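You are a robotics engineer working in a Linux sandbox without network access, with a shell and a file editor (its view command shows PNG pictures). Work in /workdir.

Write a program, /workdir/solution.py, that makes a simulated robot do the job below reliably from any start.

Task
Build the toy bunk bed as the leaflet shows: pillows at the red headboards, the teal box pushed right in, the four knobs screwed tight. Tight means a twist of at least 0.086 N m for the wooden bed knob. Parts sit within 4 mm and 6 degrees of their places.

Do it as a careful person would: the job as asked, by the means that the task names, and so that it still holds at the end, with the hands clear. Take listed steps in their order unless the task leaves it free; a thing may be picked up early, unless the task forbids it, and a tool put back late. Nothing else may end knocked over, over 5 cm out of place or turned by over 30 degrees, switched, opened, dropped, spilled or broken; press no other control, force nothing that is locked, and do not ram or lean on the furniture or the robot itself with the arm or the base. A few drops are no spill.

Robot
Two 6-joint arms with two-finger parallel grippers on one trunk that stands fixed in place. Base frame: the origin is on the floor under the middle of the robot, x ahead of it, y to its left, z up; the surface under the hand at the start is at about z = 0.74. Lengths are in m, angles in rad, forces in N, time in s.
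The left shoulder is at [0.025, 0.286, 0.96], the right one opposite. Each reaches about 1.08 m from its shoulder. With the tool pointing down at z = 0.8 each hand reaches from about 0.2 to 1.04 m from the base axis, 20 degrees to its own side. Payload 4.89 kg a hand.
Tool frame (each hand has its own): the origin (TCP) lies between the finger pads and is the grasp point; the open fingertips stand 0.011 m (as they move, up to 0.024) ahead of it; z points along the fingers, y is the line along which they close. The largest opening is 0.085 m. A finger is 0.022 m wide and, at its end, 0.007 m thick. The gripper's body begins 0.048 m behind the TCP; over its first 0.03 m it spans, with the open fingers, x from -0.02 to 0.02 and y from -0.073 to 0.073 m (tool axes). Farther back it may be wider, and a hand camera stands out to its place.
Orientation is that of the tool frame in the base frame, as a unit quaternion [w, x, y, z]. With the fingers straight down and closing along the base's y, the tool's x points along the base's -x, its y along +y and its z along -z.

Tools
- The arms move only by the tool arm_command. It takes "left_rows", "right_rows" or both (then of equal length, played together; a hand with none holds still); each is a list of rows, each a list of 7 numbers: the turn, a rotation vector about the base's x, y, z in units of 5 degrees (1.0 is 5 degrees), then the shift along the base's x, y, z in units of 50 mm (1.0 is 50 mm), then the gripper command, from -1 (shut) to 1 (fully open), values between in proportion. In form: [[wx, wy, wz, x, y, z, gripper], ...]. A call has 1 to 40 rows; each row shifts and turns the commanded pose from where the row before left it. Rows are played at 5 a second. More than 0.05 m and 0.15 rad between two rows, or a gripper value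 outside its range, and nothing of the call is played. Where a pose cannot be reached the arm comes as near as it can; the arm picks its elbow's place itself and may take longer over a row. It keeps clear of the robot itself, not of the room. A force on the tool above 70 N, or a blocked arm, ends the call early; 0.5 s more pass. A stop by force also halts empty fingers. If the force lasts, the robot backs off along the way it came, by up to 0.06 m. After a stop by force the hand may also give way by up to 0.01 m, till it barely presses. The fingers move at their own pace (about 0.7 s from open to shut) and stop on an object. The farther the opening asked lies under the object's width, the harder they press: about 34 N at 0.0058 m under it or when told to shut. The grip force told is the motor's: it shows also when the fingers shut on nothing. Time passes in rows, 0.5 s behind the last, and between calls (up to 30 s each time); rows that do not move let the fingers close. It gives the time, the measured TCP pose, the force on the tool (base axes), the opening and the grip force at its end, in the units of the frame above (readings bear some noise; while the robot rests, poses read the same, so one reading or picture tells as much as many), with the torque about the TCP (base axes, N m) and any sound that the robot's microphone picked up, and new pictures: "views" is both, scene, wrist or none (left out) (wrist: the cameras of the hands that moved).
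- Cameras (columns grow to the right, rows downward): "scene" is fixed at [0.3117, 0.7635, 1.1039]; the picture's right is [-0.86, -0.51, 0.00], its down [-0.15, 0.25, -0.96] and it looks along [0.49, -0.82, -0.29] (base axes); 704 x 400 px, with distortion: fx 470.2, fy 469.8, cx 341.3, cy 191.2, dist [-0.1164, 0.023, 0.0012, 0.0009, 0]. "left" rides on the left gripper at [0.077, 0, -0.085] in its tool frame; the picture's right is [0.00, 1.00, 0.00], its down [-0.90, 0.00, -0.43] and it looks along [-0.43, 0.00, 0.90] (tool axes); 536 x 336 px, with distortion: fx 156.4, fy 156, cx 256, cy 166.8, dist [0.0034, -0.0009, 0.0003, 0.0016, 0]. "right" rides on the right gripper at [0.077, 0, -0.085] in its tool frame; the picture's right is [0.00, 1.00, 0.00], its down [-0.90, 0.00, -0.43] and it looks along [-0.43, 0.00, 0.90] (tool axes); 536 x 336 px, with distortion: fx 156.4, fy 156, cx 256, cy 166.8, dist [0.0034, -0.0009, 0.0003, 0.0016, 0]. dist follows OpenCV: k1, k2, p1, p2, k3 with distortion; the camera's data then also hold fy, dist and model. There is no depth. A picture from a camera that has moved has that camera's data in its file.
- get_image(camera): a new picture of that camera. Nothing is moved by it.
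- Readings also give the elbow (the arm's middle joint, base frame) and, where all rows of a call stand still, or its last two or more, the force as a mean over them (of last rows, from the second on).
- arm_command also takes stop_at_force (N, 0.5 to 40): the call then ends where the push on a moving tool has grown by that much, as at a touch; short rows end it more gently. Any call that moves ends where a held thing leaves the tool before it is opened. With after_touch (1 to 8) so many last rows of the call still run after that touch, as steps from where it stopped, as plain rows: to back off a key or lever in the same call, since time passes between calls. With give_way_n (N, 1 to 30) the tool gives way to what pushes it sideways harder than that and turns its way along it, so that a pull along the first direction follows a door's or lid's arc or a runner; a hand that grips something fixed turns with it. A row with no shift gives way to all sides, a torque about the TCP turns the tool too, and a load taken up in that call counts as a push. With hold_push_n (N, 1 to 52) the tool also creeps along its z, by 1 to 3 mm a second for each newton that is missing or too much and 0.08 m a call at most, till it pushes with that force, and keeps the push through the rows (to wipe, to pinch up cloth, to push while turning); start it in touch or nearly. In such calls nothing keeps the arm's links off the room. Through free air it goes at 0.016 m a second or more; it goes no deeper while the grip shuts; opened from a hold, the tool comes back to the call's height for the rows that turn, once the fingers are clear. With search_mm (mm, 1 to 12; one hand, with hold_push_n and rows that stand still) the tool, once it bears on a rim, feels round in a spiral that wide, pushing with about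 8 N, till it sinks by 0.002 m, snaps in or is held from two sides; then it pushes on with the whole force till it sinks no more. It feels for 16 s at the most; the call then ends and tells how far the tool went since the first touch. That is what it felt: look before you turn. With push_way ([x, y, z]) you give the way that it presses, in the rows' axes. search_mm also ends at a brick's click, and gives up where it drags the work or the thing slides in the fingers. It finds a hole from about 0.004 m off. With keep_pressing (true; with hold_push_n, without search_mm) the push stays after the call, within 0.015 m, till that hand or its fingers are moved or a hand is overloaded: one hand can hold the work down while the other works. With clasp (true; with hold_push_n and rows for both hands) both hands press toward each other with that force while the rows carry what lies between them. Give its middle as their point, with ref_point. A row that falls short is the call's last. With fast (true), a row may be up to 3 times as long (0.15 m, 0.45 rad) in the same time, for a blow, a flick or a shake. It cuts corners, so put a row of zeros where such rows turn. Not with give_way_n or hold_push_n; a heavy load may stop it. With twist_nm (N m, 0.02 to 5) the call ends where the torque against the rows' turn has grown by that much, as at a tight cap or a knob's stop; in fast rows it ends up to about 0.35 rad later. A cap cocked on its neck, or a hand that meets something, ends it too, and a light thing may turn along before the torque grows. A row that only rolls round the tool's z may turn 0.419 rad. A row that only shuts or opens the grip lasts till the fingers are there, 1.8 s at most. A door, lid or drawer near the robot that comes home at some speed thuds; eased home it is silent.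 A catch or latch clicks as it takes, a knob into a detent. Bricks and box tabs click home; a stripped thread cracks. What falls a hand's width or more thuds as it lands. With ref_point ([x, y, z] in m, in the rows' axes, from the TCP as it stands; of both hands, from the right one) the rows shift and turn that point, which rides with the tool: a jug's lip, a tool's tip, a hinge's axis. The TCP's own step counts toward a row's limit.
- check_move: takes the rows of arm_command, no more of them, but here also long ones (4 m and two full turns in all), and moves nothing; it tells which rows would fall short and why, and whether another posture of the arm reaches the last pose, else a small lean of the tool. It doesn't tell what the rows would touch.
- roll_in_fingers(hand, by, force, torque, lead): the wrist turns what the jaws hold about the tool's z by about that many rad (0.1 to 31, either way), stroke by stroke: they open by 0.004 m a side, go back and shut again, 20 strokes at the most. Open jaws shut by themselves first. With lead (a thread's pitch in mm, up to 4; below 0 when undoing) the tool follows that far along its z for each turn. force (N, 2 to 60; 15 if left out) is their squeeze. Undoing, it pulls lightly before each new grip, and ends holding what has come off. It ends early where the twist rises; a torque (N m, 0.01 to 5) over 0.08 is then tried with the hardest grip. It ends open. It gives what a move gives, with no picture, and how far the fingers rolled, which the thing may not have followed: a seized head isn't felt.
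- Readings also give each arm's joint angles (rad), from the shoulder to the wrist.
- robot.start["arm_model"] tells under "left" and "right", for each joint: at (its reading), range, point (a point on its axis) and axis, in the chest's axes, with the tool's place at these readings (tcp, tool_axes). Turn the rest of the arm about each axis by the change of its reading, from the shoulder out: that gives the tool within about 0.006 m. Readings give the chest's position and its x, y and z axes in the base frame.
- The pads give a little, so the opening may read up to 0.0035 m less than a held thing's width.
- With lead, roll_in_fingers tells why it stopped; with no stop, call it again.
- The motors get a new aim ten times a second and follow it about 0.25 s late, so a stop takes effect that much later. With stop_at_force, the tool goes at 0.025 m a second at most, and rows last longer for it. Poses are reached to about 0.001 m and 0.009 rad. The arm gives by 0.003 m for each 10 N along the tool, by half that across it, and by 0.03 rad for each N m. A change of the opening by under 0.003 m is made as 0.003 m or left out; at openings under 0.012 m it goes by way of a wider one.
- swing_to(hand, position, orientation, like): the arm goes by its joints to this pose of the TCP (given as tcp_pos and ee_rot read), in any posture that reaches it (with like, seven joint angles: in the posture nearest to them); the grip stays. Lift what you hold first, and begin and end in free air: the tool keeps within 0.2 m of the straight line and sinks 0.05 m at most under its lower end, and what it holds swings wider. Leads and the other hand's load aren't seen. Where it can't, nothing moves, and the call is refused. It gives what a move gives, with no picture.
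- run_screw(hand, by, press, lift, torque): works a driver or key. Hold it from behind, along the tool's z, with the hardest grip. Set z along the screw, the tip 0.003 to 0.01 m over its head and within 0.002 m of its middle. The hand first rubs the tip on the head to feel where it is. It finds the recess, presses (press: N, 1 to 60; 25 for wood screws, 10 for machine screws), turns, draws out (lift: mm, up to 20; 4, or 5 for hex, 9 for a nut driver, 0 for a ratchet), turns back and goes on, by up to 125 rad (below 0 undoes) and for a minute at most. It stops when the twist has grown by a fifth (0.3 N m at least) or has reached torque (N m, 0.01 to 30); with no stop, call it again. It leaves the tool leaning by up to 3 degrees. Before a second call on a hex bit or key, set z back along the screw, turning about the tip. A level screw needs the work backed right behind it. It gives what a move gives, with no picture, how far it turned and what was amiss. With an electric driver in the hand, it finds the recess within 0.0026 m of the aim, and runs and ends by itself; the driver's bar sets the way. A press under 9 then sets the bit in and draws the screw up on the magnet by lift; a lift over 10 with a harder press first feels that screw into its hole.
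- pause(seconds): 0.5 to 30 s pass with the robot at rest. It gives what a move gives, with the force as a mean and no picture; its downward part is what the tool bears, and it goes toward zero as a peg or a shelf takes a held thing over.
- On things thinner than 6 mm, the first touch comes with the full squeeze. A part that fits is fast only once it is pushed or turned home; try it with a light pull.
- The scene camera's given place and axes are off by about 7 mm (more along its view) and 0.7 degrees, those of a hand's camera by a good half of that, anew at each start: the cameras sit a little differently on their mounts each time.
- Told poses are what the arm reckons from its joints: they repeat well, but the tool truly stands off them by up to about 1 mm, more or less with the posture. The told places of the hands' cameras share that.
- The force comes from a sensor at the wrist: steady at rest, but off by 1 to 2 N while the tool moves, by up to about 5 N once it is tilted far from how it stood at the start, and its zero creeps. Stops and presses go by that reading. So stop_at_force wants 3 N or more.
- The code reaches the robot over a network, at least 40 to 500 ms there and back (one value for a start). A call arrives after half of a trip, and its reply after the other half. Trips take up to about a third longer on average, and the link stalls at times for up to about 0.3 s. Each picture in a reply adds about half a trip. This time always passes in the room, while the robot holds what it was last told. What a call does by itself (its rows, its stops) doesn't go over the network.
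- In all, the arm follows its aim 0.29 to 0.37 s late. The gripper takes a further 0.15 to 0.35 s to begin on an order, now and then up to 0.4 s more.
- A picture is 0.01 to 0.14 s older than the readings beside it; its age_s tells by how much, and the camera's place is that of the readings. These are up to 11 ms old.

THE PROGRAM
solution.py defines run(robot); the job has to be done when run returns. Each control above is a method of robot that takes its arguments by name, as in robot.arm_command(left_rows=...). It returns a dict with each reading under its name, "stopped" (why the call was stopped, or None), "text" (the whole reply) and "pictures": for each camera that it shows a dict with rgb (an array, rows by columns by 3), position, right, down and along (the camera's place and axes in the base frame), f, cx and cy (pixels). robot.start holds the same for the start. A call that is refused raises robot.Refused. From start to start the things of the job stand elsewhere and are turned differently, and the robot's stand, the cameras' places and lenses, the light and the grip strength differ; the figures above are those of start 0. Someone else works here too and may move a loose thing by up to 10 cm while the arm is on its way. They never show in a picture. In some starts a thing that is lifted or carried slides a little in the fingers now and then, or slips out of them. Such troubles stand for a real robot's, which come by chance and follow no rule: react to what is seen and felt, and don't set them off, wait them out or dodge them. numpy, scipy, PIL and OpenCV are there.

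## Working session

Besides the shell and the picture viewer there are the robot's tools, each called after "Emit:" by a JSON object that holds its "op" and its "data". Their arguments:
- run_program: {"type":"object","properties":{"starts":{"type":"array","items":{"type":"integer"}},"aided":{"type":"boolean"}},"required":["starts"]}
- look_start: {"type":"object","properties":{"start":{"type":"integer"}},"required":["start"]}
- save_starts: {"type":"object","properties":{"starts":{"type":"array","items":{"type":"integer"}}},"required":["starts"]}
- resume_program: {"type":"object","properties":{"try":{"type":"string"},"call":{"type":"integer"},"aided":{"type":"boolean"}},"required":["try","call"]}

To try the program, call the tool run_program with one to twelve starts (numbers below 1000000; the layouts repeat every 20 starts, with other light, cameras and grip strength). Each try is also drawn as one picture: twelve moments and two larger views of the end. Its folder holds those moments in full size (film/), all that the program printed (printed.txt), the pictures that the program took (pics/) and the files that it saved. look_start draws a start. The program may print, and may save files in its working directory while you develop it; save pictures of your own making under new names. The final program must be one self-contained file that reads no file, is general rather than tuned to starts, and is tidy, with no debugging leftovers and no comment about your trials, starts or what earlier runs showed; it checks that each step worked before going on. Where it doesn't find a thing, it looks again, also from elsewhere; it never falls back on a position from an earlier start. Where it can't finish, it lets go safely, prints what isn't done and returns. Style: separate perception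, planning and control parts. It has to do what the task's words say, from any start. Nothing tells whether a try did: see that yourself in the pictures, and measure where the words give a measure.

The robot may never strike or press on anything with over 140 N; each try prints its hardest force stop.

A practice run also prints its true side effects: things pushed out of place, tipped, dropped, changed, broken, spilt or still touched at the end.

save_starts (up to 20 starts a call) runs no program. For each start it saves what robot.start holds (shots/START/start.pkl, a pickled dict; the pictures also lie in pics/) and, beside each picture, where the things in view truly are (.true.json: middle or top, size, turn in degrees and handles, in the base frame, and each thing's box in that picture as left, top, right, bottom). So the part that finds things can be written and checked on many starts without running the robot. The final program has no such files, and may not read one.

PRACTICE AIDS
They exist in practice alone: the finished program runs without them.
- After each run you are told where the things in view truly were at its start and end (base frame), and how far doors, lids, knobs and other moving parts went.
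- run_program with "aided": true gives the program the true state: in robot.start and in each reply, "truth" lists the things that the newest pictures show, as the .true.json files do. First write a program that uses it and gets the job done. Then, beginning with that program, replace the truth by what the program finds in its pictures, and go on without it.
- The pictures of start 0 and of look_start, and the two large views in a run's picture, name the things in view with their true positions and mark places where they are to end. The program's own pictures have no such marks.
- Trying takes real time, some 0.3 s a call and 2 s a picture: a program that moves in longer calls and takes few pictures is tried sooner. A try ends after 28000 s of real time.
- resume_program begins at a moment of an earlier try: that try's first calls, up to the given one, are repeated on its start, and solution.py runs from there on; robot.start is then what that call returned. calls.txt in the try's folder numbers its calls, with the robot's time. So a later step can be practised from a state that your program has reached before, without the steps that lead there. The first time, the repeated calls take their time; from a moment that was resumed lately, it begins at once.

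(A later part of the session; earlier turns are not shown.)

```bash
cd /workdir && cat src/80_builder.py
```

```text
# ======================================================================================
# Control: building the bed
# ======================================================================================

TRIES = 6                   # for each step
IN_PLACE = (3.0, 5.0)       # the largest misfit (mm, degrees) that passes
THREAD_LEAD = 1.25 * MM
THREAD_LENGTH = 7.6         # mm
STROKE_END = 155            # the wrist's roll at either end of a stroke (degrees)
SNUG, TIGHT = 0.045, 0.13   # N m: the twist that tells that a knob bears, and the twist it is given


class Builder:
    def __init__(self, robot):
        self.arms, self.scene = Arms(robot), Scene()
        self.finder, self.planner = Finder(self.scene), Planner(self.scene, self.arms.hands)
        self.done = {}          # step: the thing fitted in it

    # ---- the job ----

    def build(self):
        self.take_stock()
        tries = Counter()
        while self.undone():
            step = self.undone()[0]
            tries[step] += 1
            if tries[step] > TRIES:
                raise Trouble(f"the {step.name} could not be fitted")
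            thing = self.choose(step)
            try:
                self.carry_out(step, thing)
                if not self.undone():
                    self.inspect()
            except Trouble as trouble:
                print(f"{step.name}: {trouble}; looking again")
                self.recover(thing)
                if len(self.done) == 1:     # the bunk's site may be at fault
                    self.done.clear()

    def undone(self):
        return [step for step in LEAFLET if step not in self.done]

    def choose(self, step):
        """The loose thing of a step's kind that lies nearest to its place."""
        loose = [thing for thing in self.scene.of_kind(step.kind) if thing not in self.done.values()]
        return min(loose, key=lambda thing: distance(thing.pose, self.scene.seat(step)))

    def carry_out(self, step, thing):
        skills = {LOWER_BUNK: self.set_up_bunk, BOX: self.slide_box_in, KNOB: self.screw_knob_on}
        skills.get(step.kind, self.plug_in)(step, thing)
        self.done[step] = thing
        print(f"{step.name}: done")

    def inspect(self):
        """Looks the finished bed over; steps whose part has left its place become undone."""
        step = next(step for step in LEAFLET if step.kind is BOX)
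        self.push_box_home(step, self.done[step])
        self.review(self.survey(self.scene.the(LOWER_BUNK).middle))

    def recover(self, thing):
        """Empties the hands and finds everything again, above all this thing."""
        for point in (thing.middle, *LOOKING_PLACES, thing.middle):
            with suppress(Trouble):
                self.let_go()
                views = self.survey(point)
                self.finder.locate(self.scene.the(LOWER_BUNK), views)
                found = thing in self.done.values() or self.track_down(thing, views)
                if found or (thing.kind is BOX and not thing.lost):
                    return self.review(views, thing)
        raise Trouble(f"the {thing.kind.name} is nowhere to be seen")

    def track_down(self, thing, views):
        """Takes a close look at what is most like a lost thing in the views, and tells whether that is it."""
        suspect = self.finder.best_match(thing, views, anywhere=True)
        if suspect.likeness < SEEN / 3:
            return False
        believed = thing.pose
        self.scene.move(thing, suspect.pose)
        if suspect.likeness < SURE:
            hand = self.hand_for(thing.middle)
            poses = self.planner.close_looks(hand, thing.middle)
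            for pose in poses:
                self.make_way(hand, thing.middle, poses)
                self.travel(hand, pose)
                views = self.arms.look(hand) + views
        if self.finder.locate(thing, views, expected=False):
            return True
        self.scene.move(thing, believed)
        return False

    def hand_for(self, point):
        """The hand on whose side a point lies."""
        return max(self.arms.hands, key=lambda hand: hand.sign * point[1])

    def review(self, views, *but):
        """Follows whatever has moved."""
        for thing in self.scene.things:
            if not thing.base and thing not in but:
                self.finder.locate(thing, views)
        for step, thing in list(self.done.items()):
            if thing.base and self.finder.strayed(thing, views):
                print(f"{step.name}: it has left its place")
                thing.base = None
                del self.done[step]

    def let_go(self):
        """Sets down what the hands still hold, and lifts them clear."""
        for hand in self.arms.hands:
            if hand.load:
                with suppress(Trouble):
                    self.put_aside(hand)
            if hand.load:
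                with suppress(Trouble):
                    self.arms.feel(hand, raised(hand.pose, TABLE_HEIGHT - hand.load.shape.bottom(hand.load.pose)), 4)
                    self.release(hand)
            if hand.asked_opening == 0:
                self.arms.grip(hand, min(letting_go(hand.opening), 85))
            self.rise(hand)

    def rise(self, hand):
        """Lifts a hand above everything, as far as its arm reaches."""
        lift = SURVEY_HEIGHT + 0.1 * np.sin(np.radians(steepness(hand.pose))) ** 2 - hand.pose[2, 3]
        path = hand.kinematics.path(hand.pose, raised(hand.pose, max(lift, 0)), 0.03)
        self.arms.play({hand: [hand.pose, *takewhile(hand.kinematics.reaches, path)]})

    # ---- looking ----

    def take_stock(self):
        views = self.arms.look()
        views += self.visit({hand: hand_pose((0.5, 0.035 + hand.sign * 0.185, 1.08), 0, 12) for hand in self.arms.hands})
        self.finder.discover(LOWER_BUNK, views, least=0.05)
        for point in [thing.middle for thing in self.scene.things] + LOOKING_PLACES:
            closer = self.survey(point)
            missing = self.finder.take_stock(closer)
            views += closer
            if not missing:
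                self.scene.note_table(views)
                return
        raise Trouble(f"not found: {', '.join(missing)}")

    def survey(self, point):
        for hand in self.arms.hands:
            self.rise(hand)
        return [view for poses in self.planner.survey(point) for view in self.visit(poses)]

    def visit(self, poses):
        self.arms.play({hand: hand.kinematics.path(hand.pose, pose) + [pose] for hand, pose in poses.items()})
        return self.arms.look()

    def look_at_bed(self, hand):
        """Views from this hand and the other; if the bed has been shifted, it is followed."""
        views, bed = self.arms.look(hand, self.arms.other(hand)), self.scene.the(LOWER_BUNK)
        if not bed.carried and not self.finder.locate(bed, views):
            raise Trouble("the bed isn't where it was")
        return views

    def check_load(self, hand, views):
        """Sees how the load sits in the fingers."""
        if not self.finder.follow_load(hand.load, views, hand.pose @ frame(hand.grasp.reach * Z)):
            raise Trouble(f"the {hand.load.kind.name} doesn't show in the fingers")
        righted = self.finder.righted(hand.load.kind, hand.load.pose, views, [hand.load])
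        hand.hold = inverse(hand.pose) @ righted
        if degrees_between(righted, hand.load.pose) > 90:
            raise Trouble(f"the {hand.load.kind.name} is the wrong way round")

    def confirm(self, step, thing, hand):
        """Checks that a thing which has been let go sits in its place, and notes it as a part of the bed."""
        views = self.look_at_bed(hand)
        self.finder.align(thing, views, (2, 2), frame(thing.middle))
        misfit = step.kind.misfit(thing.pose, self.scene.seat(step))
        if self.finder.likeness(thing, views) < SEEN / 2 or (misfit > IN_PLACE).any():
            raise Trouble(f"it doesn't sit in its place ({misfit[0]:.1f} mm, {misfit[1]:.1f} degrees)")
        thing.base, thing.pose = self.scene.the(step.base), self.place_for(step, thing)

    def place_for(self, step, thing):
        """The step's place, turned the way that is nearest to how the thing is."""
        return step.kind.turned_like(self.scene.seat(step), thing.pose)

    def places(self, step):
        return [self.scene.seat(step) @ symmetry for symmetry in step.kind.symmetries]

    # ---- taking and setting down ----

    def travel(self, hand, goal):
        if distance(hand.pose, goal) > 0.003 or degrees_between(hand.pose, goal) > 1:
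            self.arms.follow({hand: self.planner.route(hand, hand.pose, goal, hand.load, hand.hold)})

    def make_way(self, hand, point, poses):
        """Has the other hand watch a point, out of the way of this hand's poses."""
        watcher = self.arms.other(hand)
        lookout = self.planner.lookout(watcher, point, [(hand, pose) for pose in poses])
        gap = watcher.kinematics.gap(lookout, hand.kinematics.limb(hand.pose))
        if min(gap, hand.sign * (hand.pose - lookout)[1, 3] + 0.1) < ARMS_APART:
            self.travel(hand, self.planner.lookout(hand, point, [(watcher, lookout), (watcher, watcher.pose)]))
        self.travel(watcher, lookout)
        self.arms.grip(watcher, 15)

    def bring(self, hand, pose):
        """Carries the load to a pose, where the other hand watches it."""
        for _ in range(2):
            self.make_way(hand, pose[:3, 3], [hand.pose, hand.tool_for(pose)])
            self.travel(hand, hand.tool_for(pose))

    def fetch(self, thing, goals, **wishes):
        """Takes a thing so that it can be brought to one of the goals, regrasping it on the table if need be."""
        for _ in range(6):
            plan = self.planner.transfer(thing, goals, **wishes)
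            stopover = None if plan else self.planner.stopover(thing, goals, **wishes)
            if not plan and not stopover:
                self.drag_out(thing)
            elif self.pick(thing, plan or stopover):
                if plan:
                    return plan
                self.set_down(stopover.hand, stopover.goal)
        raise Trouble(f"the {thing.kind.name} could not be taken")

    def drag_out(self, thing):
        """Draws a thing that the fingers can't get around into the open, with a fingertip on top of it."""
        plan = self.planner.drag(thing)
        if not plan:
            raise Trouble(f"no hand can get at the {thing.kind.name} as it lies")
        hand, tool, pull = plan
        self.make_way(hand, thing.middle, [tool, moved(tool, pull)])
        self.travel(hand, raised(tool, 0.03))
        self.arms.grip(hand, 0)
        self.arms.feel(hand, raised(tool, -0.012), 4, 0.003)
        self.arms.feel(hand, raised(hand.pose, -1.5 * MM), 10)
        self.arms.feel(hand, moved(hand.pose, pull - MM * Z), 10)
        self.arms.feel(hand, raised(hand.pose, HOVER), 10)
        thing.pose = moved(thing.pose, pull)
        if not self.finder.locate(thing, self.arms.look()):
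            raise Trouble(f"the {thing.kind.name} didn't follow the finger")

    def pick(self, thing, plan):
        """Takes a thing as planned and lifts it; or tells that it has moved, so that a new plan is needed."""
        hand, planned, tool = plan.hand, thing.pose, plan.grasp.tool
        self.make_way(hand, (plan.goal @ tool)[:3, 3], [planned @ tool, plan.goal @ tool])
        self.travel(hand, backed_off(planned @ tool, HOVER))
        self.arms.grip(hand, plan.opening)
        for _ in range(2):
            if not self.finder.locate(thing, self.arms.look(hand)):
                raise Trouble(f"the {thing.kind.name} isn't where it was")
            if (thing.kind.misfit(thing.pose, planned) > (6, 10)).any():
                self.arms.feel(hand, backed_off(planned @ tool, HOVER), 10)
                return False
            thing.pose = thing.kind.turned_like(thing.pose, planned)
            if not self.arms.feel(hand, thing.pose @ tool) and distance(hand.pose, thing.pose @ tool) > 3 * MM:
                raise Trouble(f"the fingers met something on their way to the {thing.kind.name}")
        self.arms.grip(hand, 0)
        if abs(hand.opening - plan.grasp.width) > 4:
            raise Trouble(f"the fingers didn't close on the {thing.kind.name}")
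        hand.load, hand.grasp, hand.hold = thing, plan.grasp, inverse(tool)
        thing.carried = True
        if not self.arms.feel(hand, raised(hand.pose, (thing.kind.peg + 15) * MM), 20):
            raise Trouble(f"the {thing.kind.name} didn't come free")
        return True

    def release(self, hand):
        thing = hand.unload()
        self.arms.grip(hand, min(letting_go(hand.opening), 85))
        self.arms.feel(hand, backed_off(hand.pose, 0.045), 10)
        return thing

    def set_down(self, hand, goal):
        """Sets the load on the table at a pose."""
        self.bring(hand, raised(goal, 0.03))
        self.check_load(hand, self.arms.look(hand, self.arms.other(hand)))
        self.arms.feel(hand, hand.tool_for(raised(goal, 0.008)))
        self.arms.feel(hand, hand.tool_for(raised(goal, -0.002)), 4, 0.002)
        thing = self.release(hand)
        thing.pose = goal
        if not self.finder.locate(thing, self.arms.look()):
            raise Trouble(f"the {thing.kind.name} didn't stay where it was set down")

    def put_aside(self, hand):
        """Lowers the load on to a free spot however it hangs."""
        self.arms.grip(hand, 0)
        self.arms.feel(hand, raised(hand.pose, 0.035), 20)
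        thing, spot = hand.load, next(self.planner.free_spots(hand.load))
        low = moved(hand.pose, (*(spot[:2, 3] - thing.middle[:2]), TABLE_HEIGHT - thing.shape.bottom(thing.pose)))
        self.make_way(hand, spot[:3, 3], [low])
        self.travel(hand, raised(low, 0.06))
        self.arms.feel(hand, raised(low, -0.03), 4)
        self.release(hand)

    def insert(self, step, plan, short=0.0):
        """Brings the load into its place, or so many millimetres short of it, and keeps hold of it."""
        hand, thing = plan.hand, plan.hand.load

        def above(mm):
            return hand.tool_for(raised(self.place_for(step, thing), mm * MM))

        self.bring(hand, raised(plan.goal, (step.depth + 30) * MM))
        for attempt in range(4):
            for gap in (6, 3):
                self.check_load(hand, self.look_at_bed(hand))
                if norm((above(0) - hand.pose)[:2, 3]) > 0.012:
                    self.bring(hand, raised(self.place_for(step, thing), (step.depth + 20) * MM))
                self.arms.feel(hand, above(step.depth + gap))
            self.press_down(hand, above(short), step.depth - short, searching=attempt > 1)
            self.check_load(hand, self.look_at_bed(hand))
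            place = raised(self.scene.seat(step), short * MM)
            entered = thing.pose[2, 3] - place[2, 3] < (step.depth - short) / 2 * MM
            if entered and (step.kind.misfit(thing.pose, place) < IN_PLACE).all():
                return
            self.arms.feel(hand, raised(hand.pose, above(step.depth + 15)[2, 3] - hand.pose[2, 3]), 20)
        raise Trouble("it doesn't go in")

    def press_down(self, hand, goal, depth, searching):
        """Lowers the tool to a goal. A load that sticks is jiggled, pushed harder, and at last felt into its hole."""
        def arrives(force):
            self.arms.feel(hand, raised(goal, -MM), force, 0.003 if depth > 8 else 0.002)
            return hand.pose[2, 3] - goal[2, 3] < min(2, depth / 2) * MM

        may_hang_unfelt = hand.load.kind in (BLUE_MATTRESS, YELLOW_MATTRESS)
        if arrives(4) and not may_hang_unfelt:
            return
        self.arms.jiggle(hand)
        if not any(map(arrives, (4, 8, 12) if depth > 4 else (4,))) and searching:
            self.arms.play({hand: [hand.pose] * 5}, hold_push_n=10, search_mm=3, push_way=[0, 0, -1])
            self.arms.play({hand: [raised(hand.pose, 2 * MM)]})

    # ---- the steps ----

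    def set_up_bunk(self, step, thing):
        site = self.planner.building_site()
        if (step.kind.misfit(thing.pose, site) < (20, 10)).all():
            return
        plan = self.fetch(thing, [site])
        self.set_down(plan.hand, site)
        if (step.kind.misfit(thing.pose, site) > (20, 10)).any():
            raise Trouble("it doesn't stand where the bed is to be built")

    def plug_in(self, step, thing):
        plan = self.fetch(thing, self.places(step))
        self.insert(step, plan)
        self.release(plan.hand)
        self.confirm(step, thing, plan.hand)

    def slide_box_in(self, step, thing):
        out, half_in = BOX_LANE
        if (step.kind.misfit(thing.pose, self.scene.seat(step) @ shift(y=half_in / 2)) > (-half_in * 0.7, 8)).any():
            hand = self.fetch(thing, [self.scene.seat(step) @ shift(y=out)], slide=shift(y=half_in - out)).hand
            self.enter_box(step, hand)
            self.release(hand)
        self.push_box_home(step, thing)

    def enter_box(self, step, hand):
        """Lowers the box to the table before its opening and slides it half in, keeping hold of it."""
        (out, half_in), thing = BOX_LANE, hand.load

        def at(y, z):
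            return hand.tool_for(self.scene.seat(step) @ shift(0, y, z))

        for _ in range(3):
            for height in (30, 12, 6):
                if norm((at(out, 0) - hand.pose)[:2, 3]) > 0.012:
                    self.bring(hand, self.scene.seat(step) @ shift(0, out, 30))
                self.arms.feel(hand, at(out, height))
                self.check_load(hand, self.look_at_bed(hand))
            inward = (at(half_in, 0) - at(out, 0))[:3, 3]
            self.arms.feel(hand, at(out, -5), 4, 0.002)
            self.arms.feel(hand, raised(hand.pose, MM))
            self.arms.feel(hand, moved(hand.pose, inward), 6, 0.004)
            self.check_load(hand, self.look_at_bed(hand))
            if (step.kind.misfit(thing.pose, self.scene.seat(step) @ shift(y=half_in)) < (12, 8)).all():
                return
            self.arms.feel(hand, moved(hand.pose, -inward), 6, 0.004)
        raise Trouble("it doesn't enter its opening")

    def push_box_home(self, step, thing):
        """Pushes the box's knob with shut fingers till the box is seen to be right in."""
        hand = min(self.arms.hands, key=lambda each: distance(each.pose, thing.pose))

        def pusher(out, up=0):
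            return self.scene.seat(step) @ hand_pose(np.array([0, -65 - out, 29 + up]) * MM, 90, 25)

        def gap():
            return -(inverse(self.scene.seat(step)) @ thing.pose)[1, 3] / MM

        for _ in range(4):
            self.make_way(hand, pusher(0)[:3, 3], [pusher(0)])
            self.travel(hand, pusher(gap() + 15, 45))
            self.arms.grip(hand, 0)
            if not self.finder.follow_drawer(thing, self.look_at_bed(hand), step) or gap() > 65:
                thing.base = None
                self.done.pop(step, None)
                raise Trouble("the box doesn't show in its opening")
            if gap() < 1.5:
                thing.base = self.scene.the(step.base)
                return
            for goal in (pusher(gap() + 12, 30), pusher(gap() + 12), pusher(-2.5)):
                if not self.arms.feel(hand, goal, 8, 0.004):
                    break
            self.arms.feel(hand, moved(hand.pose, (pusher(14, 3) - pusher(0))[:3, 3]), 12)
            thing.pose = self.scene.seat(step)
        raise Trouble("the box doesn't go right in")

    def screw_knob_on(self, step, thing):
        offset = (inverse(self.scene.seat(step)) @ thing.pose)[:3, 3] / MM
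        started = norm(offset[:2]) < 3 and abs(offset[2]) < THREAD_LENGTH + 1.5 and tilt_of(thing.pose) < 10
        if started:
            thing.pose = raised(self.scene.seat(step), offset[2] * MM)
            hand = min(self.arms.hands, key=lambda each: distance(each.pose, thing.pose))
            over = Screwing(self.arms, hand, thing).tool(STROKE_END)
            self.make_way(hand, thing.middle, [over])
            self.travel(hand, raised(over, 0.04))
            self.arms.grip(hand, 34)
            self.arms.feel(hand, over)
        else:
            plan = self.fetch(thing, self.places(step)[::3], steepest=6)
            hand = plan.hand
            plan.goal = min(self.places(step), key=lambda place: abs(hand.kinematics.roll(hand.tool_for(place)) - 135))
            self.insert(step, plan, THREAD_LENGTH)
            hand.unload()
            Screwing(self.arms, hand, thing).start()
        Screwing(self.arms, hand, thing).finish()
        self.arms.grip(hand, 32)
        self.arms.feel(hand, raised(hand.pose, 0.045), 10)
        self.look_at_bed(hand)
        thing.pose = self.scene.seat(step)
        self.confirm(step, thing, hand)


class Screwing:
    """Turns a knob on its dowel, stroke by stroke, till it is tight."""

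    def __init__(self, arms, hand, knob):
        self.arms, self.hand, self.knob = arms, hand, knob
        self.advance = 0.0
        self.idle_twists = []       # what the wrist's sensor reads while nothing is being turned

    def twist(self):
        return self.hand.twist - np.mean(self.idle_twists[-9:])

    def ball(self):
        return transform(self.knob.pose, KNOB_BALL * MM * Z)

    def tool(self, roll):
        """The upright tool pose around the knob with the wrist at a roll."""
        pinch = KNOB.pinches[0]
        tool = hand_pose(self.ball() + (finger_reach(pinch.width * MM) - pinch.bite * MM) * Z)
        return tool @ turn(Z, self.hand.kinematics.roll(tool) - roll)

    def room(self):
        """The degrees that are left of a stroke."""
        return self.hand.kinematics.roll(self.hand.pose) + STROKE_END

    def turn(self, degrees, step, **options):
        """Turns clockwise, sinking with the thread; gives the reason if that is cut short."""
        before, axis = self.room(), frame(self.ball() if step <= 8 else self.hand.pose[:3, 3])
        angles = np.linspace(0, degrees, int(np.ceil(degrees / step)) + 1)[1:]
        path = [raised(axis @ turn(Z, -angle) @ inverse(axis) @ self.hand.pose, -THREAD_LEAD * angle / 360)
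                for angle in angles]
        stopped = self.arms.play({self.hand: path}, **options)
        sunk = THREAD_LEAD * (before - self.room()) / 360
        self.knob.pose, self.advance = raised(self.knob.pose, -sunk), self.advance + sunk
        return stopped

    def regrip(self):
        """Lets go, winds the wrist back and takes hold again."""
        hand, back = self.hand, 2 * STROKE_END - self.room()
        self.arms.grip(hand, 31)
        self.idle_twists.append(hand.twist)
        path = [hand.pose @ turn(Z, -angle) for angle in np.linspace(0, back, int(abs(back) / 22) + 2)[1:]]
        self.arms.play({hand: path + hand.kinematics.path(path[-1], self.tool(STROKE_END))})
        self.idle_twists.append(hand.twist)
        self.arms.grip(hand, 0)
        self.idle_twists.append(hand.twist)
        if abs(hand.opening - 2 * KNOB_RADIUS) > 3:
            raise Trouble("the knob isn't on its dowel")

    def start(self):
        """Gives the knob its first turn with the grip that it was brought in, however that leans."""
        self.turn(np.clip(self.room(), 8, 240), 8, twist_nm=2 * SNUG)

    def finish(self):
        for _ in range(16):
            self.regrip()
            pace = 20 if self.advance < (THREAD_LENGTH - 2.2) * MM else 11
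            if (self.turn(self.room(), pace, twist_nm=1.5 * SNUG) or self.twist() > SNUG) and self.tighten():
                return
        raise Trouble("the knob doesn't get tight")

    def tighten(self):
        """Turns on by small steps while the knob bears, and tells whether it got tight."""
        twists = [0.0]
        while len(twists) < 20 and (len(twists) < 6 or max(twists[-3:]) > SNUG):
            if self.room() < -8:
                self.regrip()
            self.turn(4, 2)
            twists.append(self.twist())
            if min(twists[-2:]) > TIGHT:
                return True
        return np.median(twists[-5:]) > 0.8 * TIGHT


def run(robot):
    builder = Builder(robot)
    try:
        builder.build()
        print("The bunk bed is built.")
    except Trouble as trouble:
        print(f"Giving up: {trouble}. Not done: {', '.join(step.name for step in builder.undone())}.")
    finally:
        with suppress(Trouble):
            builder.let_go()
```

```bash
cd /workdir && cat src/40_scene.py src/45_finder.py
```

```text
# ======================================================================================
# Perception: the things on the table
# ======================================================================================

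CELL = 0.004
MAP_ORIGIN, MAP_SIZE = np.array([0.1, -0.7]), np.array([270, 370])     # columns run along x, rows along y
SEEN, SURE = 0.36, 0.58     # the likeness from which a thing counts as seen, and as seen beyond doubt

# How far a fit may shift (mm) and turn (degrees) a thing.
FLAT = (8, 8, 0.2), (0.1, 0.1, 8)
TRACKED = (4, 4, 0.6), (1.5, 1.5, 5)
TUMBLED = (8, 8, 6), (10, 10, 10)


def cells(points):
    return (np.asarray(points)[..., :2] - MAP_ORIGIN) / CELL


def read_map(chart, points):
    index = np.clip(np.round(cells(points)), 0, MAP_SIZE - 1).astype(int)
    return chart[index[..., 1], index[..., 0]]


def blank_map():
    return np.zeros(MAP_SIZE[::-1], np.float32)


def disc(radius):
    return cv2.getStructuringElement(cv2.MORPH_ELLIPSE, (2 * round(radius / CELL) + 1,) * 2)


def lay_flat(view, image, height):
    """A picture laid on the map of the level plane at a height."""
    to_camera = inverse(view.pose)
    plane = np.column_stack([to_camera[:3, :2] * CELL, transform(to_camera, (*MAP_ORIGIN, height))])
    lens = np.array([[view.focal[0], 0, view.centre[0]], [0, view.focal[1], view.centre[1]], [0, 0, 1]])
    flat = cv2.warpPerspective(image, lens @ plane, MAP_SIZE, flags=cv2.INTER_LINEAR | cv2.WARP_INVERSE_MAP)
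    ahead = plane[2, 0] * np.arange(MAP_SIZE[0]) > -plane[2, 2] - plane[2, 1] * np.arange(MAP_SIZE[1])[:, None]
    return flat * ahead


class Thing:
    def __init__(self, kind, pose):
        self.kind, self.shape, self.pose = kind, kind.shape, pose
        self.base = None        # the part of the bed that it is fitted to
        self.carried = self.lost = False

    @property
    def middle(self):
        return transform(self.pose, self.shape.middle)


class Evidence:
    """Level slices through the room that tell where views show paint which no known thing accounts for."""

    def __init__(self, views, things):
        self.views, self.slices = views, {}
        self.covers, self.fresh = [], []
        bodies = [(transform(thing.pose, solid.points), solid.paint) for thing in things for solid in thing.shape.solids]
        for view in views:
            cover, explained = np.zeros(view.rgb.shape[:2], np.float32), np.zeros(view.paints.shape, np.uint8)
            for points, paint in sorted(bodies, key=lambda body: body[0][:, 2].max()):
                view.fill(cover, points, points[:, 2].max())
                view.fill(explained[paint], points, 1)
            for shape, pose in view.blockers:
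                for solid in shape.solids:
                    view.fill(cover, transform(pose, solid.points), np.inf)
            self.covers.append(cover)
            self.fresh.append(view.paints * (1 - np.float32(0.8) * explained))

    def slice(self, paint, height):
        height = round(height / 0.006) * 0.006
        if (paint, height) not in self.slices:
            total, count = blank_map(), blank_map() + 0.3
            for view, cover, fresh in zip(self.views, self.covers, self.fresh):
                open_to_view = (cover < height + 0.006).astype(np.float32)
                total += lay_flat(view, fresh[paint] * open_to_view, height)
                count += lay_flat(view, open_to_view, height)
            self.slices[paint, height] = (total / count) ** 2
        return self.slices[paint, height]

    def guesses(self, pattern, yaws, level, region, count):
        """The likeliest (score, pose) pairs for a template that rests at a height, in a region of the map."""
        points, paints, weights = pattern
        reach = int(norm(points[:, :2], axis=1).max() / CELL) + 2
        left, top, width, height = cv2.boundingRect(region)
        layers = [np.pad(self.slice(paint, level + z), reach)[top:, left:][:height + 2 * reach, :width + 2 * reach]
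                  * np.float32(weight) for paint, z, weight in zip(paints, points[:, 2], weights)]
        scores = np.zeros((len(yaws), height, width), np.float32)
        for score, yaw in zip(scores, yaws):
            offsets = np.round(transform(turn(Z, yaw), points)[:, :2] / CELL).astype(int) + reach
            for layer, (column, row) in zip(layers, offsets):
                score += layer[row:row + height, column:column + width]
        scores *= region[top:top + height, left:left + width]
        found, apart = [], max(reach // 2, 4)
        for _ in range(count):
            index, row, column = best = np.unravel_index(scores.argmax(), scores.shape)
            place = frame((*(MAP_ORIGIN + CELL * np.array([left + column, top + row])), level))
            found.append((scores[best], place @ turn(Z, yaws[index])))
            alike = np.abs(wrap(yaws - yaws[index])) < 85
            scores[alike, max(row - apart, 0):row + apart + 1, max(column - apart, 0):column + apart + 1] = 0
        return found

    def scores(self, pattern, places):
        """How well a template fits at each of an array of poses."""
        points, paints, weights = pattern
        spots = points @ places[:, :3, :3].transpose(0, 2, 1) + places[:, None, :3, 3]
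        total, count = 0.0, 0.3
        for view, cover, fresh in zip(self.views, self.covers, self.fresh):
            if view.shows(places[0, :3, 3], 10):
                column, row = np.moveaxis(np.clip(np.round(view.project(spots)), 0, view.size - 1).astype(int), 2, 0)
                open_to_view = cover[row, column] < spots[..., 2] + 0.006
                total, count = total + fresh[paints, row, column] * open_to_view, count + open_to_view
        return ((total / count) ** 2 * (spots[..., 2] > TABLE_HEIGHT - 0.004)) @ weights

    def leaning(self, pattern, place):
        """The pose near a level one, tipped and lifted at will, in which a template fits best."""
        random, best = np.random.default_rng(0), place[None]
        for spread in (1, 0.8, 0.6, 0.4, 0.3, 0.2, 0.1):
            places = best[random.integers(len(best), size=250)]
            turns = Rotation.from_rotvec(spread * random.normal(0, (22, 22, 10), (len(places), 3)), degrees=True)
            places[:, :3, :3] = turns.as_matrix() @ places[:, :3, :3]
            places[:, :3, 3] += spread * random.normal(0, (0.009, 0.009, 0.016), (len(places), 3))
            places = np.concatenate([best, places])
            best = places[np.argsort(-self.scores(pattern, places))[:6]]
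        return best[0]


def template(shape, rest):
    """Weighted points that should show a paint and not the table, and points around them that should not."""
    points, normals, paints = shape.skin
    points, normals = transform(rest, points), normals @ rest[:3, :3].T
    showing = (normals[:, 2] > -0.1) & (points[:, 2] > 0.002)
    kinds, areas = np.unique(paints[showing], return_counts=True)
    rows = []
    for paint, share in zip(kinds, np.sqrt(areas) / np.sqrt(areas).sum()):
        own, hull = showing & (paints == paint), ConvexHull(points[paints == paint]).equations
        outward = ((points + 0.007 * normals) @ hull[:, :3].T + hull[:, 3]).max(1) > 0.004
        rim = np.flatnonzero(own & outward & (normals[:, 2] < 0.6))[:int(8 + 32 * share)]
        inside = np.concatenate([rim, np.flatnonzero(own)[-int(6 + 20 * share):]])
        rows += [(points[k] - 0.003 * normals[k], paint, share / len(inside)) for k in inside]
        rows += [(points[k] - 0.003 * normals[k], TABLE, -share / len(inside)) for k in inside]
        rows += [(points[k] + 0.007 * normals[k], paint, -0.8 * share / len(rim)) for k in rim]
    return [np.array(column) for column in zip(*rows)]


class Scene:
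    """What is known about the things on the table."""

    def __init__(self):
        self.things = []
        self.table_votes = blank_map()
        self.table = np.ones_like(self.table_votes, np.uint8)
        self.unknown = blank_map()      # how far a place lies inside what may be in the way: the leaflet, furniture
        self.surroundings = blank_map() + TABLE_HEIGHT      # how high that may stand

    def of_kind(self, kind):
        return [thing for thing in self.things if thing.kind is kind]

    def the(self, kind):
        return self.of_kind(kind)[0]

    def bodies(self, *but):
        return [(thing.shape, thing.pose) for thing in self.things if thing not in but]

    def group(self, thing):
        """A thing and all that is fitted to it."""
        return [thing] + [member for rider in self.things if rider.base is thing for member in self.group(rider)]

    def move(self, thing, pose):
        motion = pose @ inverse(thing.pose)
        for member in self.group(thing):
            member.pose = rigid(motion @ member.pose)

    def heights(self, *but):
        """A map of the height of the things that stand on the table."""
        chart = blank_map() + TABLE_HEIGHT
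        solids = [transform(thing.pose, solid.points) for thing in self.things for solid in thing.shape.solids
                  if thing not in but and not thing.carried]
        for points in sorted(solids, key=lambda corners: corners[:, 2].max()):
            fill_hull(chart, cells(points), points[:, 2].max())
        return chart

    def note_table(self, views):
        """Notes where the table is. What else stands on it may rise steeply, and what stands beside it sheer."""
        for view in views:
            bare = (lay_flat(view, view.paints[TABLE], TABLE_HEIGHT) > 0.6).astype(np.uint8)
            self.table_votes += cv2.morphologyEx(bare, cv2.MORPH_OPEN, disc(0.004))
        self.table_votes += 2 * (self.heights() > TABLE_HEIGHT + MM)
        table = cv2.morphologyEx((self.table_votes >= 2).astype(np.uint8), cv2.MORPH_CLOSE, disc(0.016))
        self.table = cv2.morphologyEx(table, cv2.MORPH_OPEN, disc(0.024))
        before_table = (self.table.cumsum(1) == 0) & (self.table.sum(1, keepdims=True) * CELL > 0.2)
        self.unknown = CELL * cv2.distanceTransform(1 - (self.table | before_table), cv2.DIST_L2, 5)
        beside = blank_map() + 1
        fill_hull(beside, np.argwhere(self.unknown.T == 0), 0)
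        self.surroundings = TABLE_HEIGHT + np.minimum(2.5 * self.unknown + beside, 0.2)

    def upheld(self, thing, pose):
        """A fitted pose, lifted out of what it has sunk into by a little."""
        corners = transform(pose, thing.shape.corners)
        sunk = read_map(cv2.erode(self.heights(*self.group(thing)), disc(CELL)), corners) - corners[:, 2]
        return raised(pose, sunk[sunk < 4 * MM].max(initial=0))

    def seat(self, step):
        return self.the(step.base).pose @ step.seat
# ======================================================================================
# Perception: finding things and following them
# ======================================================================================

@dataclass(order=True)
class Match:
    likeness: float
    pose: np.ndarray = field(compare=False)


UPRIGHT, TOPPLED, SLANTED = range(3)


class Finder:
    """Brings the scene into line with what views show."""

    def __init__(self, scene):
        self.scene = scene
        self.calibrated = self.stock_known = False

    def search_area(self, views, near):
        """The part of the table that lies near a point, or else near any of the views."""
        area = np.zeros_like(self.scene.table)
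        for centre, radius in [(view.pose[:3, 3], 0.36) for view in views] if near is None else [(near, 0.15)]:
            cv2.circle(area, cells(centre).astype(int), round(radius / CELL), 1, -1)
        return cv2.dilate(self.scene.table, disc(0.02)) & (area if self.stock_known else 1)

    def shelves(self, kind, area, stance, perched, but):
        """Heights over the table (mm) at which a thing may rest, each with its region."""
        heights = np.round((self.scene.heights(*but) - TABLE_HEIGHT) / MM)
        levels = [level for level, size in zip(*np.unique(heights[area > 0], return_counts=True))
                  if size * CELL ** 2 > 0.002 and level >= kind.peg * (stance == UPRIGHT) and (kind.pinches or level == 0)]
        shelves = [(level, heights == level, 0.008) for level in levels]
        if perched:
            shelves += [(level, heights > level - 10, kind.shape.radius) for level in range(8, 190, 18)]
        shelves = [(level, cv2.dilate(region.astype(np.uint8), disc(margin)) & area) for level, region, margin in shelves]
        return [(level, region) for level, region in shelves if region.any()]

    def guesses(self, kind, views, count, near, stance, but):
        """Pairs of a level and a leaning pose in which the views may show a thing of a kind."""
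        evidence = Evidence(views, [thing for thing in self.scene.things if thing not in but])
        may_lean = self.stock_known and len(views) > 2
        step = np.clip((0.7 if may_lean else 0.4) / kind.shape.radius, 2, 30)
        if stance != UPRIGHT:
            rests = kind.slants if stance == SLANTED else kind.rests[0 if kind.peg else 1:]
            ways = [(rest, np.arange(0, 360, step)) for rest in rests]
        elif kind.peg:
            yaws = yaw_of(self.scene.the(RACK).pose) + np.arange(0, 360 / kind.turns, 90)
            ways = [(raised(kind.rests[0], -kind.peg * MM), yaws)]
        else:
            ways = [(kind.rests[0], np.arange(0, 360 / kind.turns, step))]
        shelves, guesses = self.shelves(kind, self.search_area(views, near), stance, may_lean, but), []
        for rest, yaws in ways:
            pattern = template(kind.shape, rest)
            for level, region in shelves:
                found = evidence.guesses(pattern, yaws, TABLE_HEIGHT + level * MM, region, count + 2)
                guesses += [(score, place, rest, pattern) for score, place in found]
        guesses = sorted(guesses, key=lambda guess: -guess[0])[:2 * count + 2 + 6 * (stance != UPRIGHT or may_lean)]
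        return [(place @ rest, evidence.leaning(pattern, place) @ rest if may_lean else None)
                for score, place, rest, pattern in guesses if score > max(0.02, 0.3 * guesses[0][0])]

    def match(self, shape, pose, views, leeway, but=(), anchor=None, due=0.01):
        """Fits a guessed pose to the nearest views, with that leeway about its middle or in an anchor's frame."""
        middle, others = transform(pose, shape.middle), self.scene.bodies(*but)
        views = sorted((view for view in views if view.shows(middle)), key=lambda v: norm(v.pose[:3, 3] - middle))[:4]
        freedoms = [(Freedom(*leeway), frame(middle) if anchor is None else anchor)]
        fit([Sighting(shape, pose, view, others, freedoms) for view in views], (5, 4, 3, 2), (2, 1.5))
        pose = carried_by(freedoms, pose)
        return Match(likeness(shape, pose, views, others, due), pose)

    def matches(self, kind, views, count=1, near=None, stance=UPRIGHT, but=()):
        """Fitted guesses that don't lie inside known things, the best first."""
        def fitted(pose, leeway):
            match = self.match(kind.shape, pose, views, leeway, but, due=min(0.3 + 0.3 * len(views), 1.2))
            return Match(match.likeness - 0.04 * (leeway is TUMBLED), match.pose)

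        found = [fitted(pose, leeway) for poses in self.guesses(kind, views, count, near, stance, but)
                 for pose, leeway in zip(poses, (FLAT, TUMBLED)) if pose is not None]
        found = [match for match in found if not self.occupied(kind.shape, match.pose, but)]
        if found and kind.turns == 1:
            found.append(fitted(max(found).pose @ turn(Z, 180), FLAT))
            leaning = fitted(max(found).pose, TUMBLED)
            if tilt_of(leaning.pose) > 2 and self.calibrated and len(views) > 1:
                found.append(leaning)
        return (Match(match.likeness, self.righted(kind, match.pose, views, but))
                for match in sorted(found, reverse=True) if not self.occupied(kind.shape, match.pose, but))

    def righted(self, kind, pose, views, but=()):
        """A pose, turned end for end if that is where the views show the kind's telltale piece."""
        if kind.telltale is None:
            return pose
        piece, rest = kind.pieces
        here, there = (likeness(piece, pose @ turn(Z, angle), views, [(rest, pose), *self.scene.bodies(*but)])
                       for angle in (0, 180))
        return pose @ turn(Z, 180) if there > 2 * here + 0.05 else pose

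    def occupied(self, shape, pose, but=()):
        """Whether a shape would lie inside the table or another thing."""
        points = transform(pose, (shape.skin[0] - 2.5 * MM * shape.skin[1])[:300])
        points = points[points[:, 2] > shape.bottom(pose) + 4 * MM]
        return shape.bottom(pose) < TABLE_HEIGHT - 5 * MM or any(
            (body.gap(transform(inverse(place), points)) < 0).mean() > 0.15 for body, place in self.scene.bodies(*but))

    def discover(self, kind, views, count=1, least=SEEN):
        """Looks for things of a kind till that many are known, and tells whether they are."""
        missing = count - len(self.scene.of_kind(kind))
        for match in islice(self.matches(kind, views, missing), missing) if missing else ():
            if match.likeness > least:
                self.scene.things.append(Thing(kind, match.pose))
        return len(self.scene.of_kind(kind)) == count

    def take_stock(self, views):
        """Finds the whole kit anew and learns how the cameras sit; gives the names of what is missing."""
        self.scene.things.clear()
        missing = [kind.name for kind in (LOWER_BUNK, RACK) if not self.discover(kind, views, least=0.05)]
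        if not missing:
            self.calibrate(views, (10, 8, 6, 4), (4, 3, 2))
            self.scene.things.clear()
            missing = [kind.name for kind in (RACK, PLAIN_BOARD) if not self.discover(kind, views, least=SEEN / 2)]
        if not missing:
            missing = [kind.name for kind, count in KIT.items() if not self.discover(kind, views, count)]
            self.calibrate(views, (3, 2, 1.5, 1.5))
        self.stock_known = not missing
        return missing

    def calibrate(self, views, *rounds):
        """Fits how the cameras sit on the hands, together with the poses of all things."""
        mounts = {view.camera: Freedom((4, 4, 8), 0.6) for view in views}
        freedoms = {thing: Freedom(*FLAT) for thing in self.scene.things}
        fit([Sighting(thing.shape, thing.pose, view, self.scene.bodies(thing),
                      [(freedom, frame(thing.middle)), (mounts[view.camera], view.pose)])
             for thing, freedom in freedoms.items() for view in views], *rounds)
        for thing, freedom in freedoms.items():
            thing.pose = freedom.about(frame(thing.middle)) @ thing.pose
        for camera, mount in mounts.items():
            camera.correction = camera.correction @ inverse(mount.motion)
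        self.calibrated = True

    def best_match(self, thing, views, anywhere=False):
        """Where the views show a known thing: where it was, or else nearby or anywhere, upright or toppled."""
        group, kind = self.scene.group(thing), thing.kind
        if len(group) > 1:
            solids = [solid.at(inverse(thing.pose) @ part.pose) for part in group for solid in part.shape.solids]
            kind = Kind(kind.name, Shape(solids), kind.pinches)
        standing = thing.kind in (LOWER_BUNK, RACK, PLAIN_BOARD) and tilt_of(thing.pose) < 1
        best = self.match(kind.shape, thing.pose, views, FLAT if standing else TRACKED, group)
        to_beat = best.likeness + 0.05
        enough = 0.72 if anywhere else SURE if len(views) < 3 else (SEEN + SURE) / 2
        for stance in (UPRIGHT, TOPPLED, SLANTED)[:1 if len(group) > 1 else 2 if len(views) < 3 else 3]:
            if best.likeness < enough:
                for match in self.matches(kind, views, 1, None if anywhere else thing.middle, stance, group):
                    merit = match.likeness - 0.04 * (kind.misfit(match.pose, thing.pose)[1] > 100)
                    if merit > to_beat:
                        best, to_beat = match, merit
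                to_beat += 0.03
        return best

    def locate(self, thing, views, expected=True):
        """Notes where a known thing is now, and tells whether the views show it."""
        best = self.best_match(thing, views)
        unmoved = (thing.kind.misfit(best.pose, thing.pose) < (3, 6)).all()
        seen = best.likeness > (SEEN * 0.6 if expected and unmoved else SEEN)
        if seen:
            self.scene.move(thing, self.scene.upheld(thing, self.righted(thing.kind, best.pose, views, [thing])))
            thing.lost = False
        return seen

    def strayed(self, thing, views):
        """Whether the views plainly show a fitted part away from its place; if so, that is noted."""
        there = self.likeness(thing, views)
        if there > SEEN:
            return False
        best = self.best_match(thing, views)
        away = best.likeness > max(SEEN, there) + 0.15 and thing.kind.misfit(best.pose, thing.pose)[0] > 4
        if away:
            self.scene.move(thing, best.pose)
        return away

    def likeness(self, thing, views, change=np.eye(4)):
        return likeness(thing.shape, thing.pose @ change, views, self.scene.bodies(thing))

    def align(self, thing, views, leeway, anchor):
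        """Fits a part, which may move so far in the anchor's frame, together with the bed. The first view rules."""
        bed = self.scene.the(LOWER_BUNK)
        chains = {thing: [(Freedom(*leeway), anchor)]}
        if thing is not bed:
            whole = Freedom((4, 4, 0.1), (0.05, 0.05, 3)), frame(bed.middle)
            chains[bed] = [whole]
            for part in self.scene.of_kind(UPPER_BUNK):
                if part.base and part is not thing:
                    chains[part] = [(Freedom((0.7, 0.7, 0.2), (0.1, 0.1, 0.4)), frame(part.middle)), whole]
        sightings = []
        for view in views:
            arm_error = Freedom(0.02, 0.01) if view is views[0] else Freedom(0.8, 0.1)
            sightings += [Sighting(part.shape, part.pose, view, self.scene.bodies(part), chain + [(arm_error, view.pose)])
                          for part, chain in chains.items()]
        fit(sightings)
        poses = {part: carried_by(chain, part.pose) for part, chain in chains.items()}
        for part in sorted(poses, key=lambda member: member is not bed):
            self.scene.move(part, poses[part])

    def follow_load(self, thing, views, grip):
        """Fits how a part sits in the fingers, whose pads meet it at the grip frame, and tells whether it shows."""
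        sags = abs(transform(inverse(grip), thing.middle)[1]) > 0.03
        leeway = (3, 0.3, 3), 5 if thing.kind.round else (3 if sags else 0.4, 4, 0.4)
        believed = thing.pose
        self.align(thing, views, leeway, grip)
        best = Match(self.likeness(thing, views) + 0.05, thing.pose)
        if best.likeness < SURE:
            tips = (0, -14, 14) if thing.kind.round else (0,)
            for across, out, swing, tip in product((0, -6, 6), (0, 8), (0, -8, 8, -18, 18, -30, 30), tips):
                pose = grip @ shift(across, 0, out) @ turn(Y, swing) @ turn(X, tip) @ inverse(grip) @ believed
                best = max(best, self.match(thing.shape, pose, views, leeway, [thing], grip))
            thing.pose = best.pose
            self.align(thing, views, leeway, grip)
        return self.likeness(thing, views) > SEEN / 2

    def follow_drawer(self, thing, views, step):
        """Fits how far a part stands out of its place along its runners, and tells whether it shows."""
        seat, leeway = self.scene.seat(step), ((0.7, 5, 0.1), (0.1, 0.1, 1.5))
        thing.pose = max(self.match(thing.shape, seat @ shift(y=-out), views, leeway, [thing], seat)
                         for out in range(0, 90, 6)).pose
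        self.align(thing, views, leeway, thing.pose)
        return self.likeness(thing, views) > SEEN / 2
```

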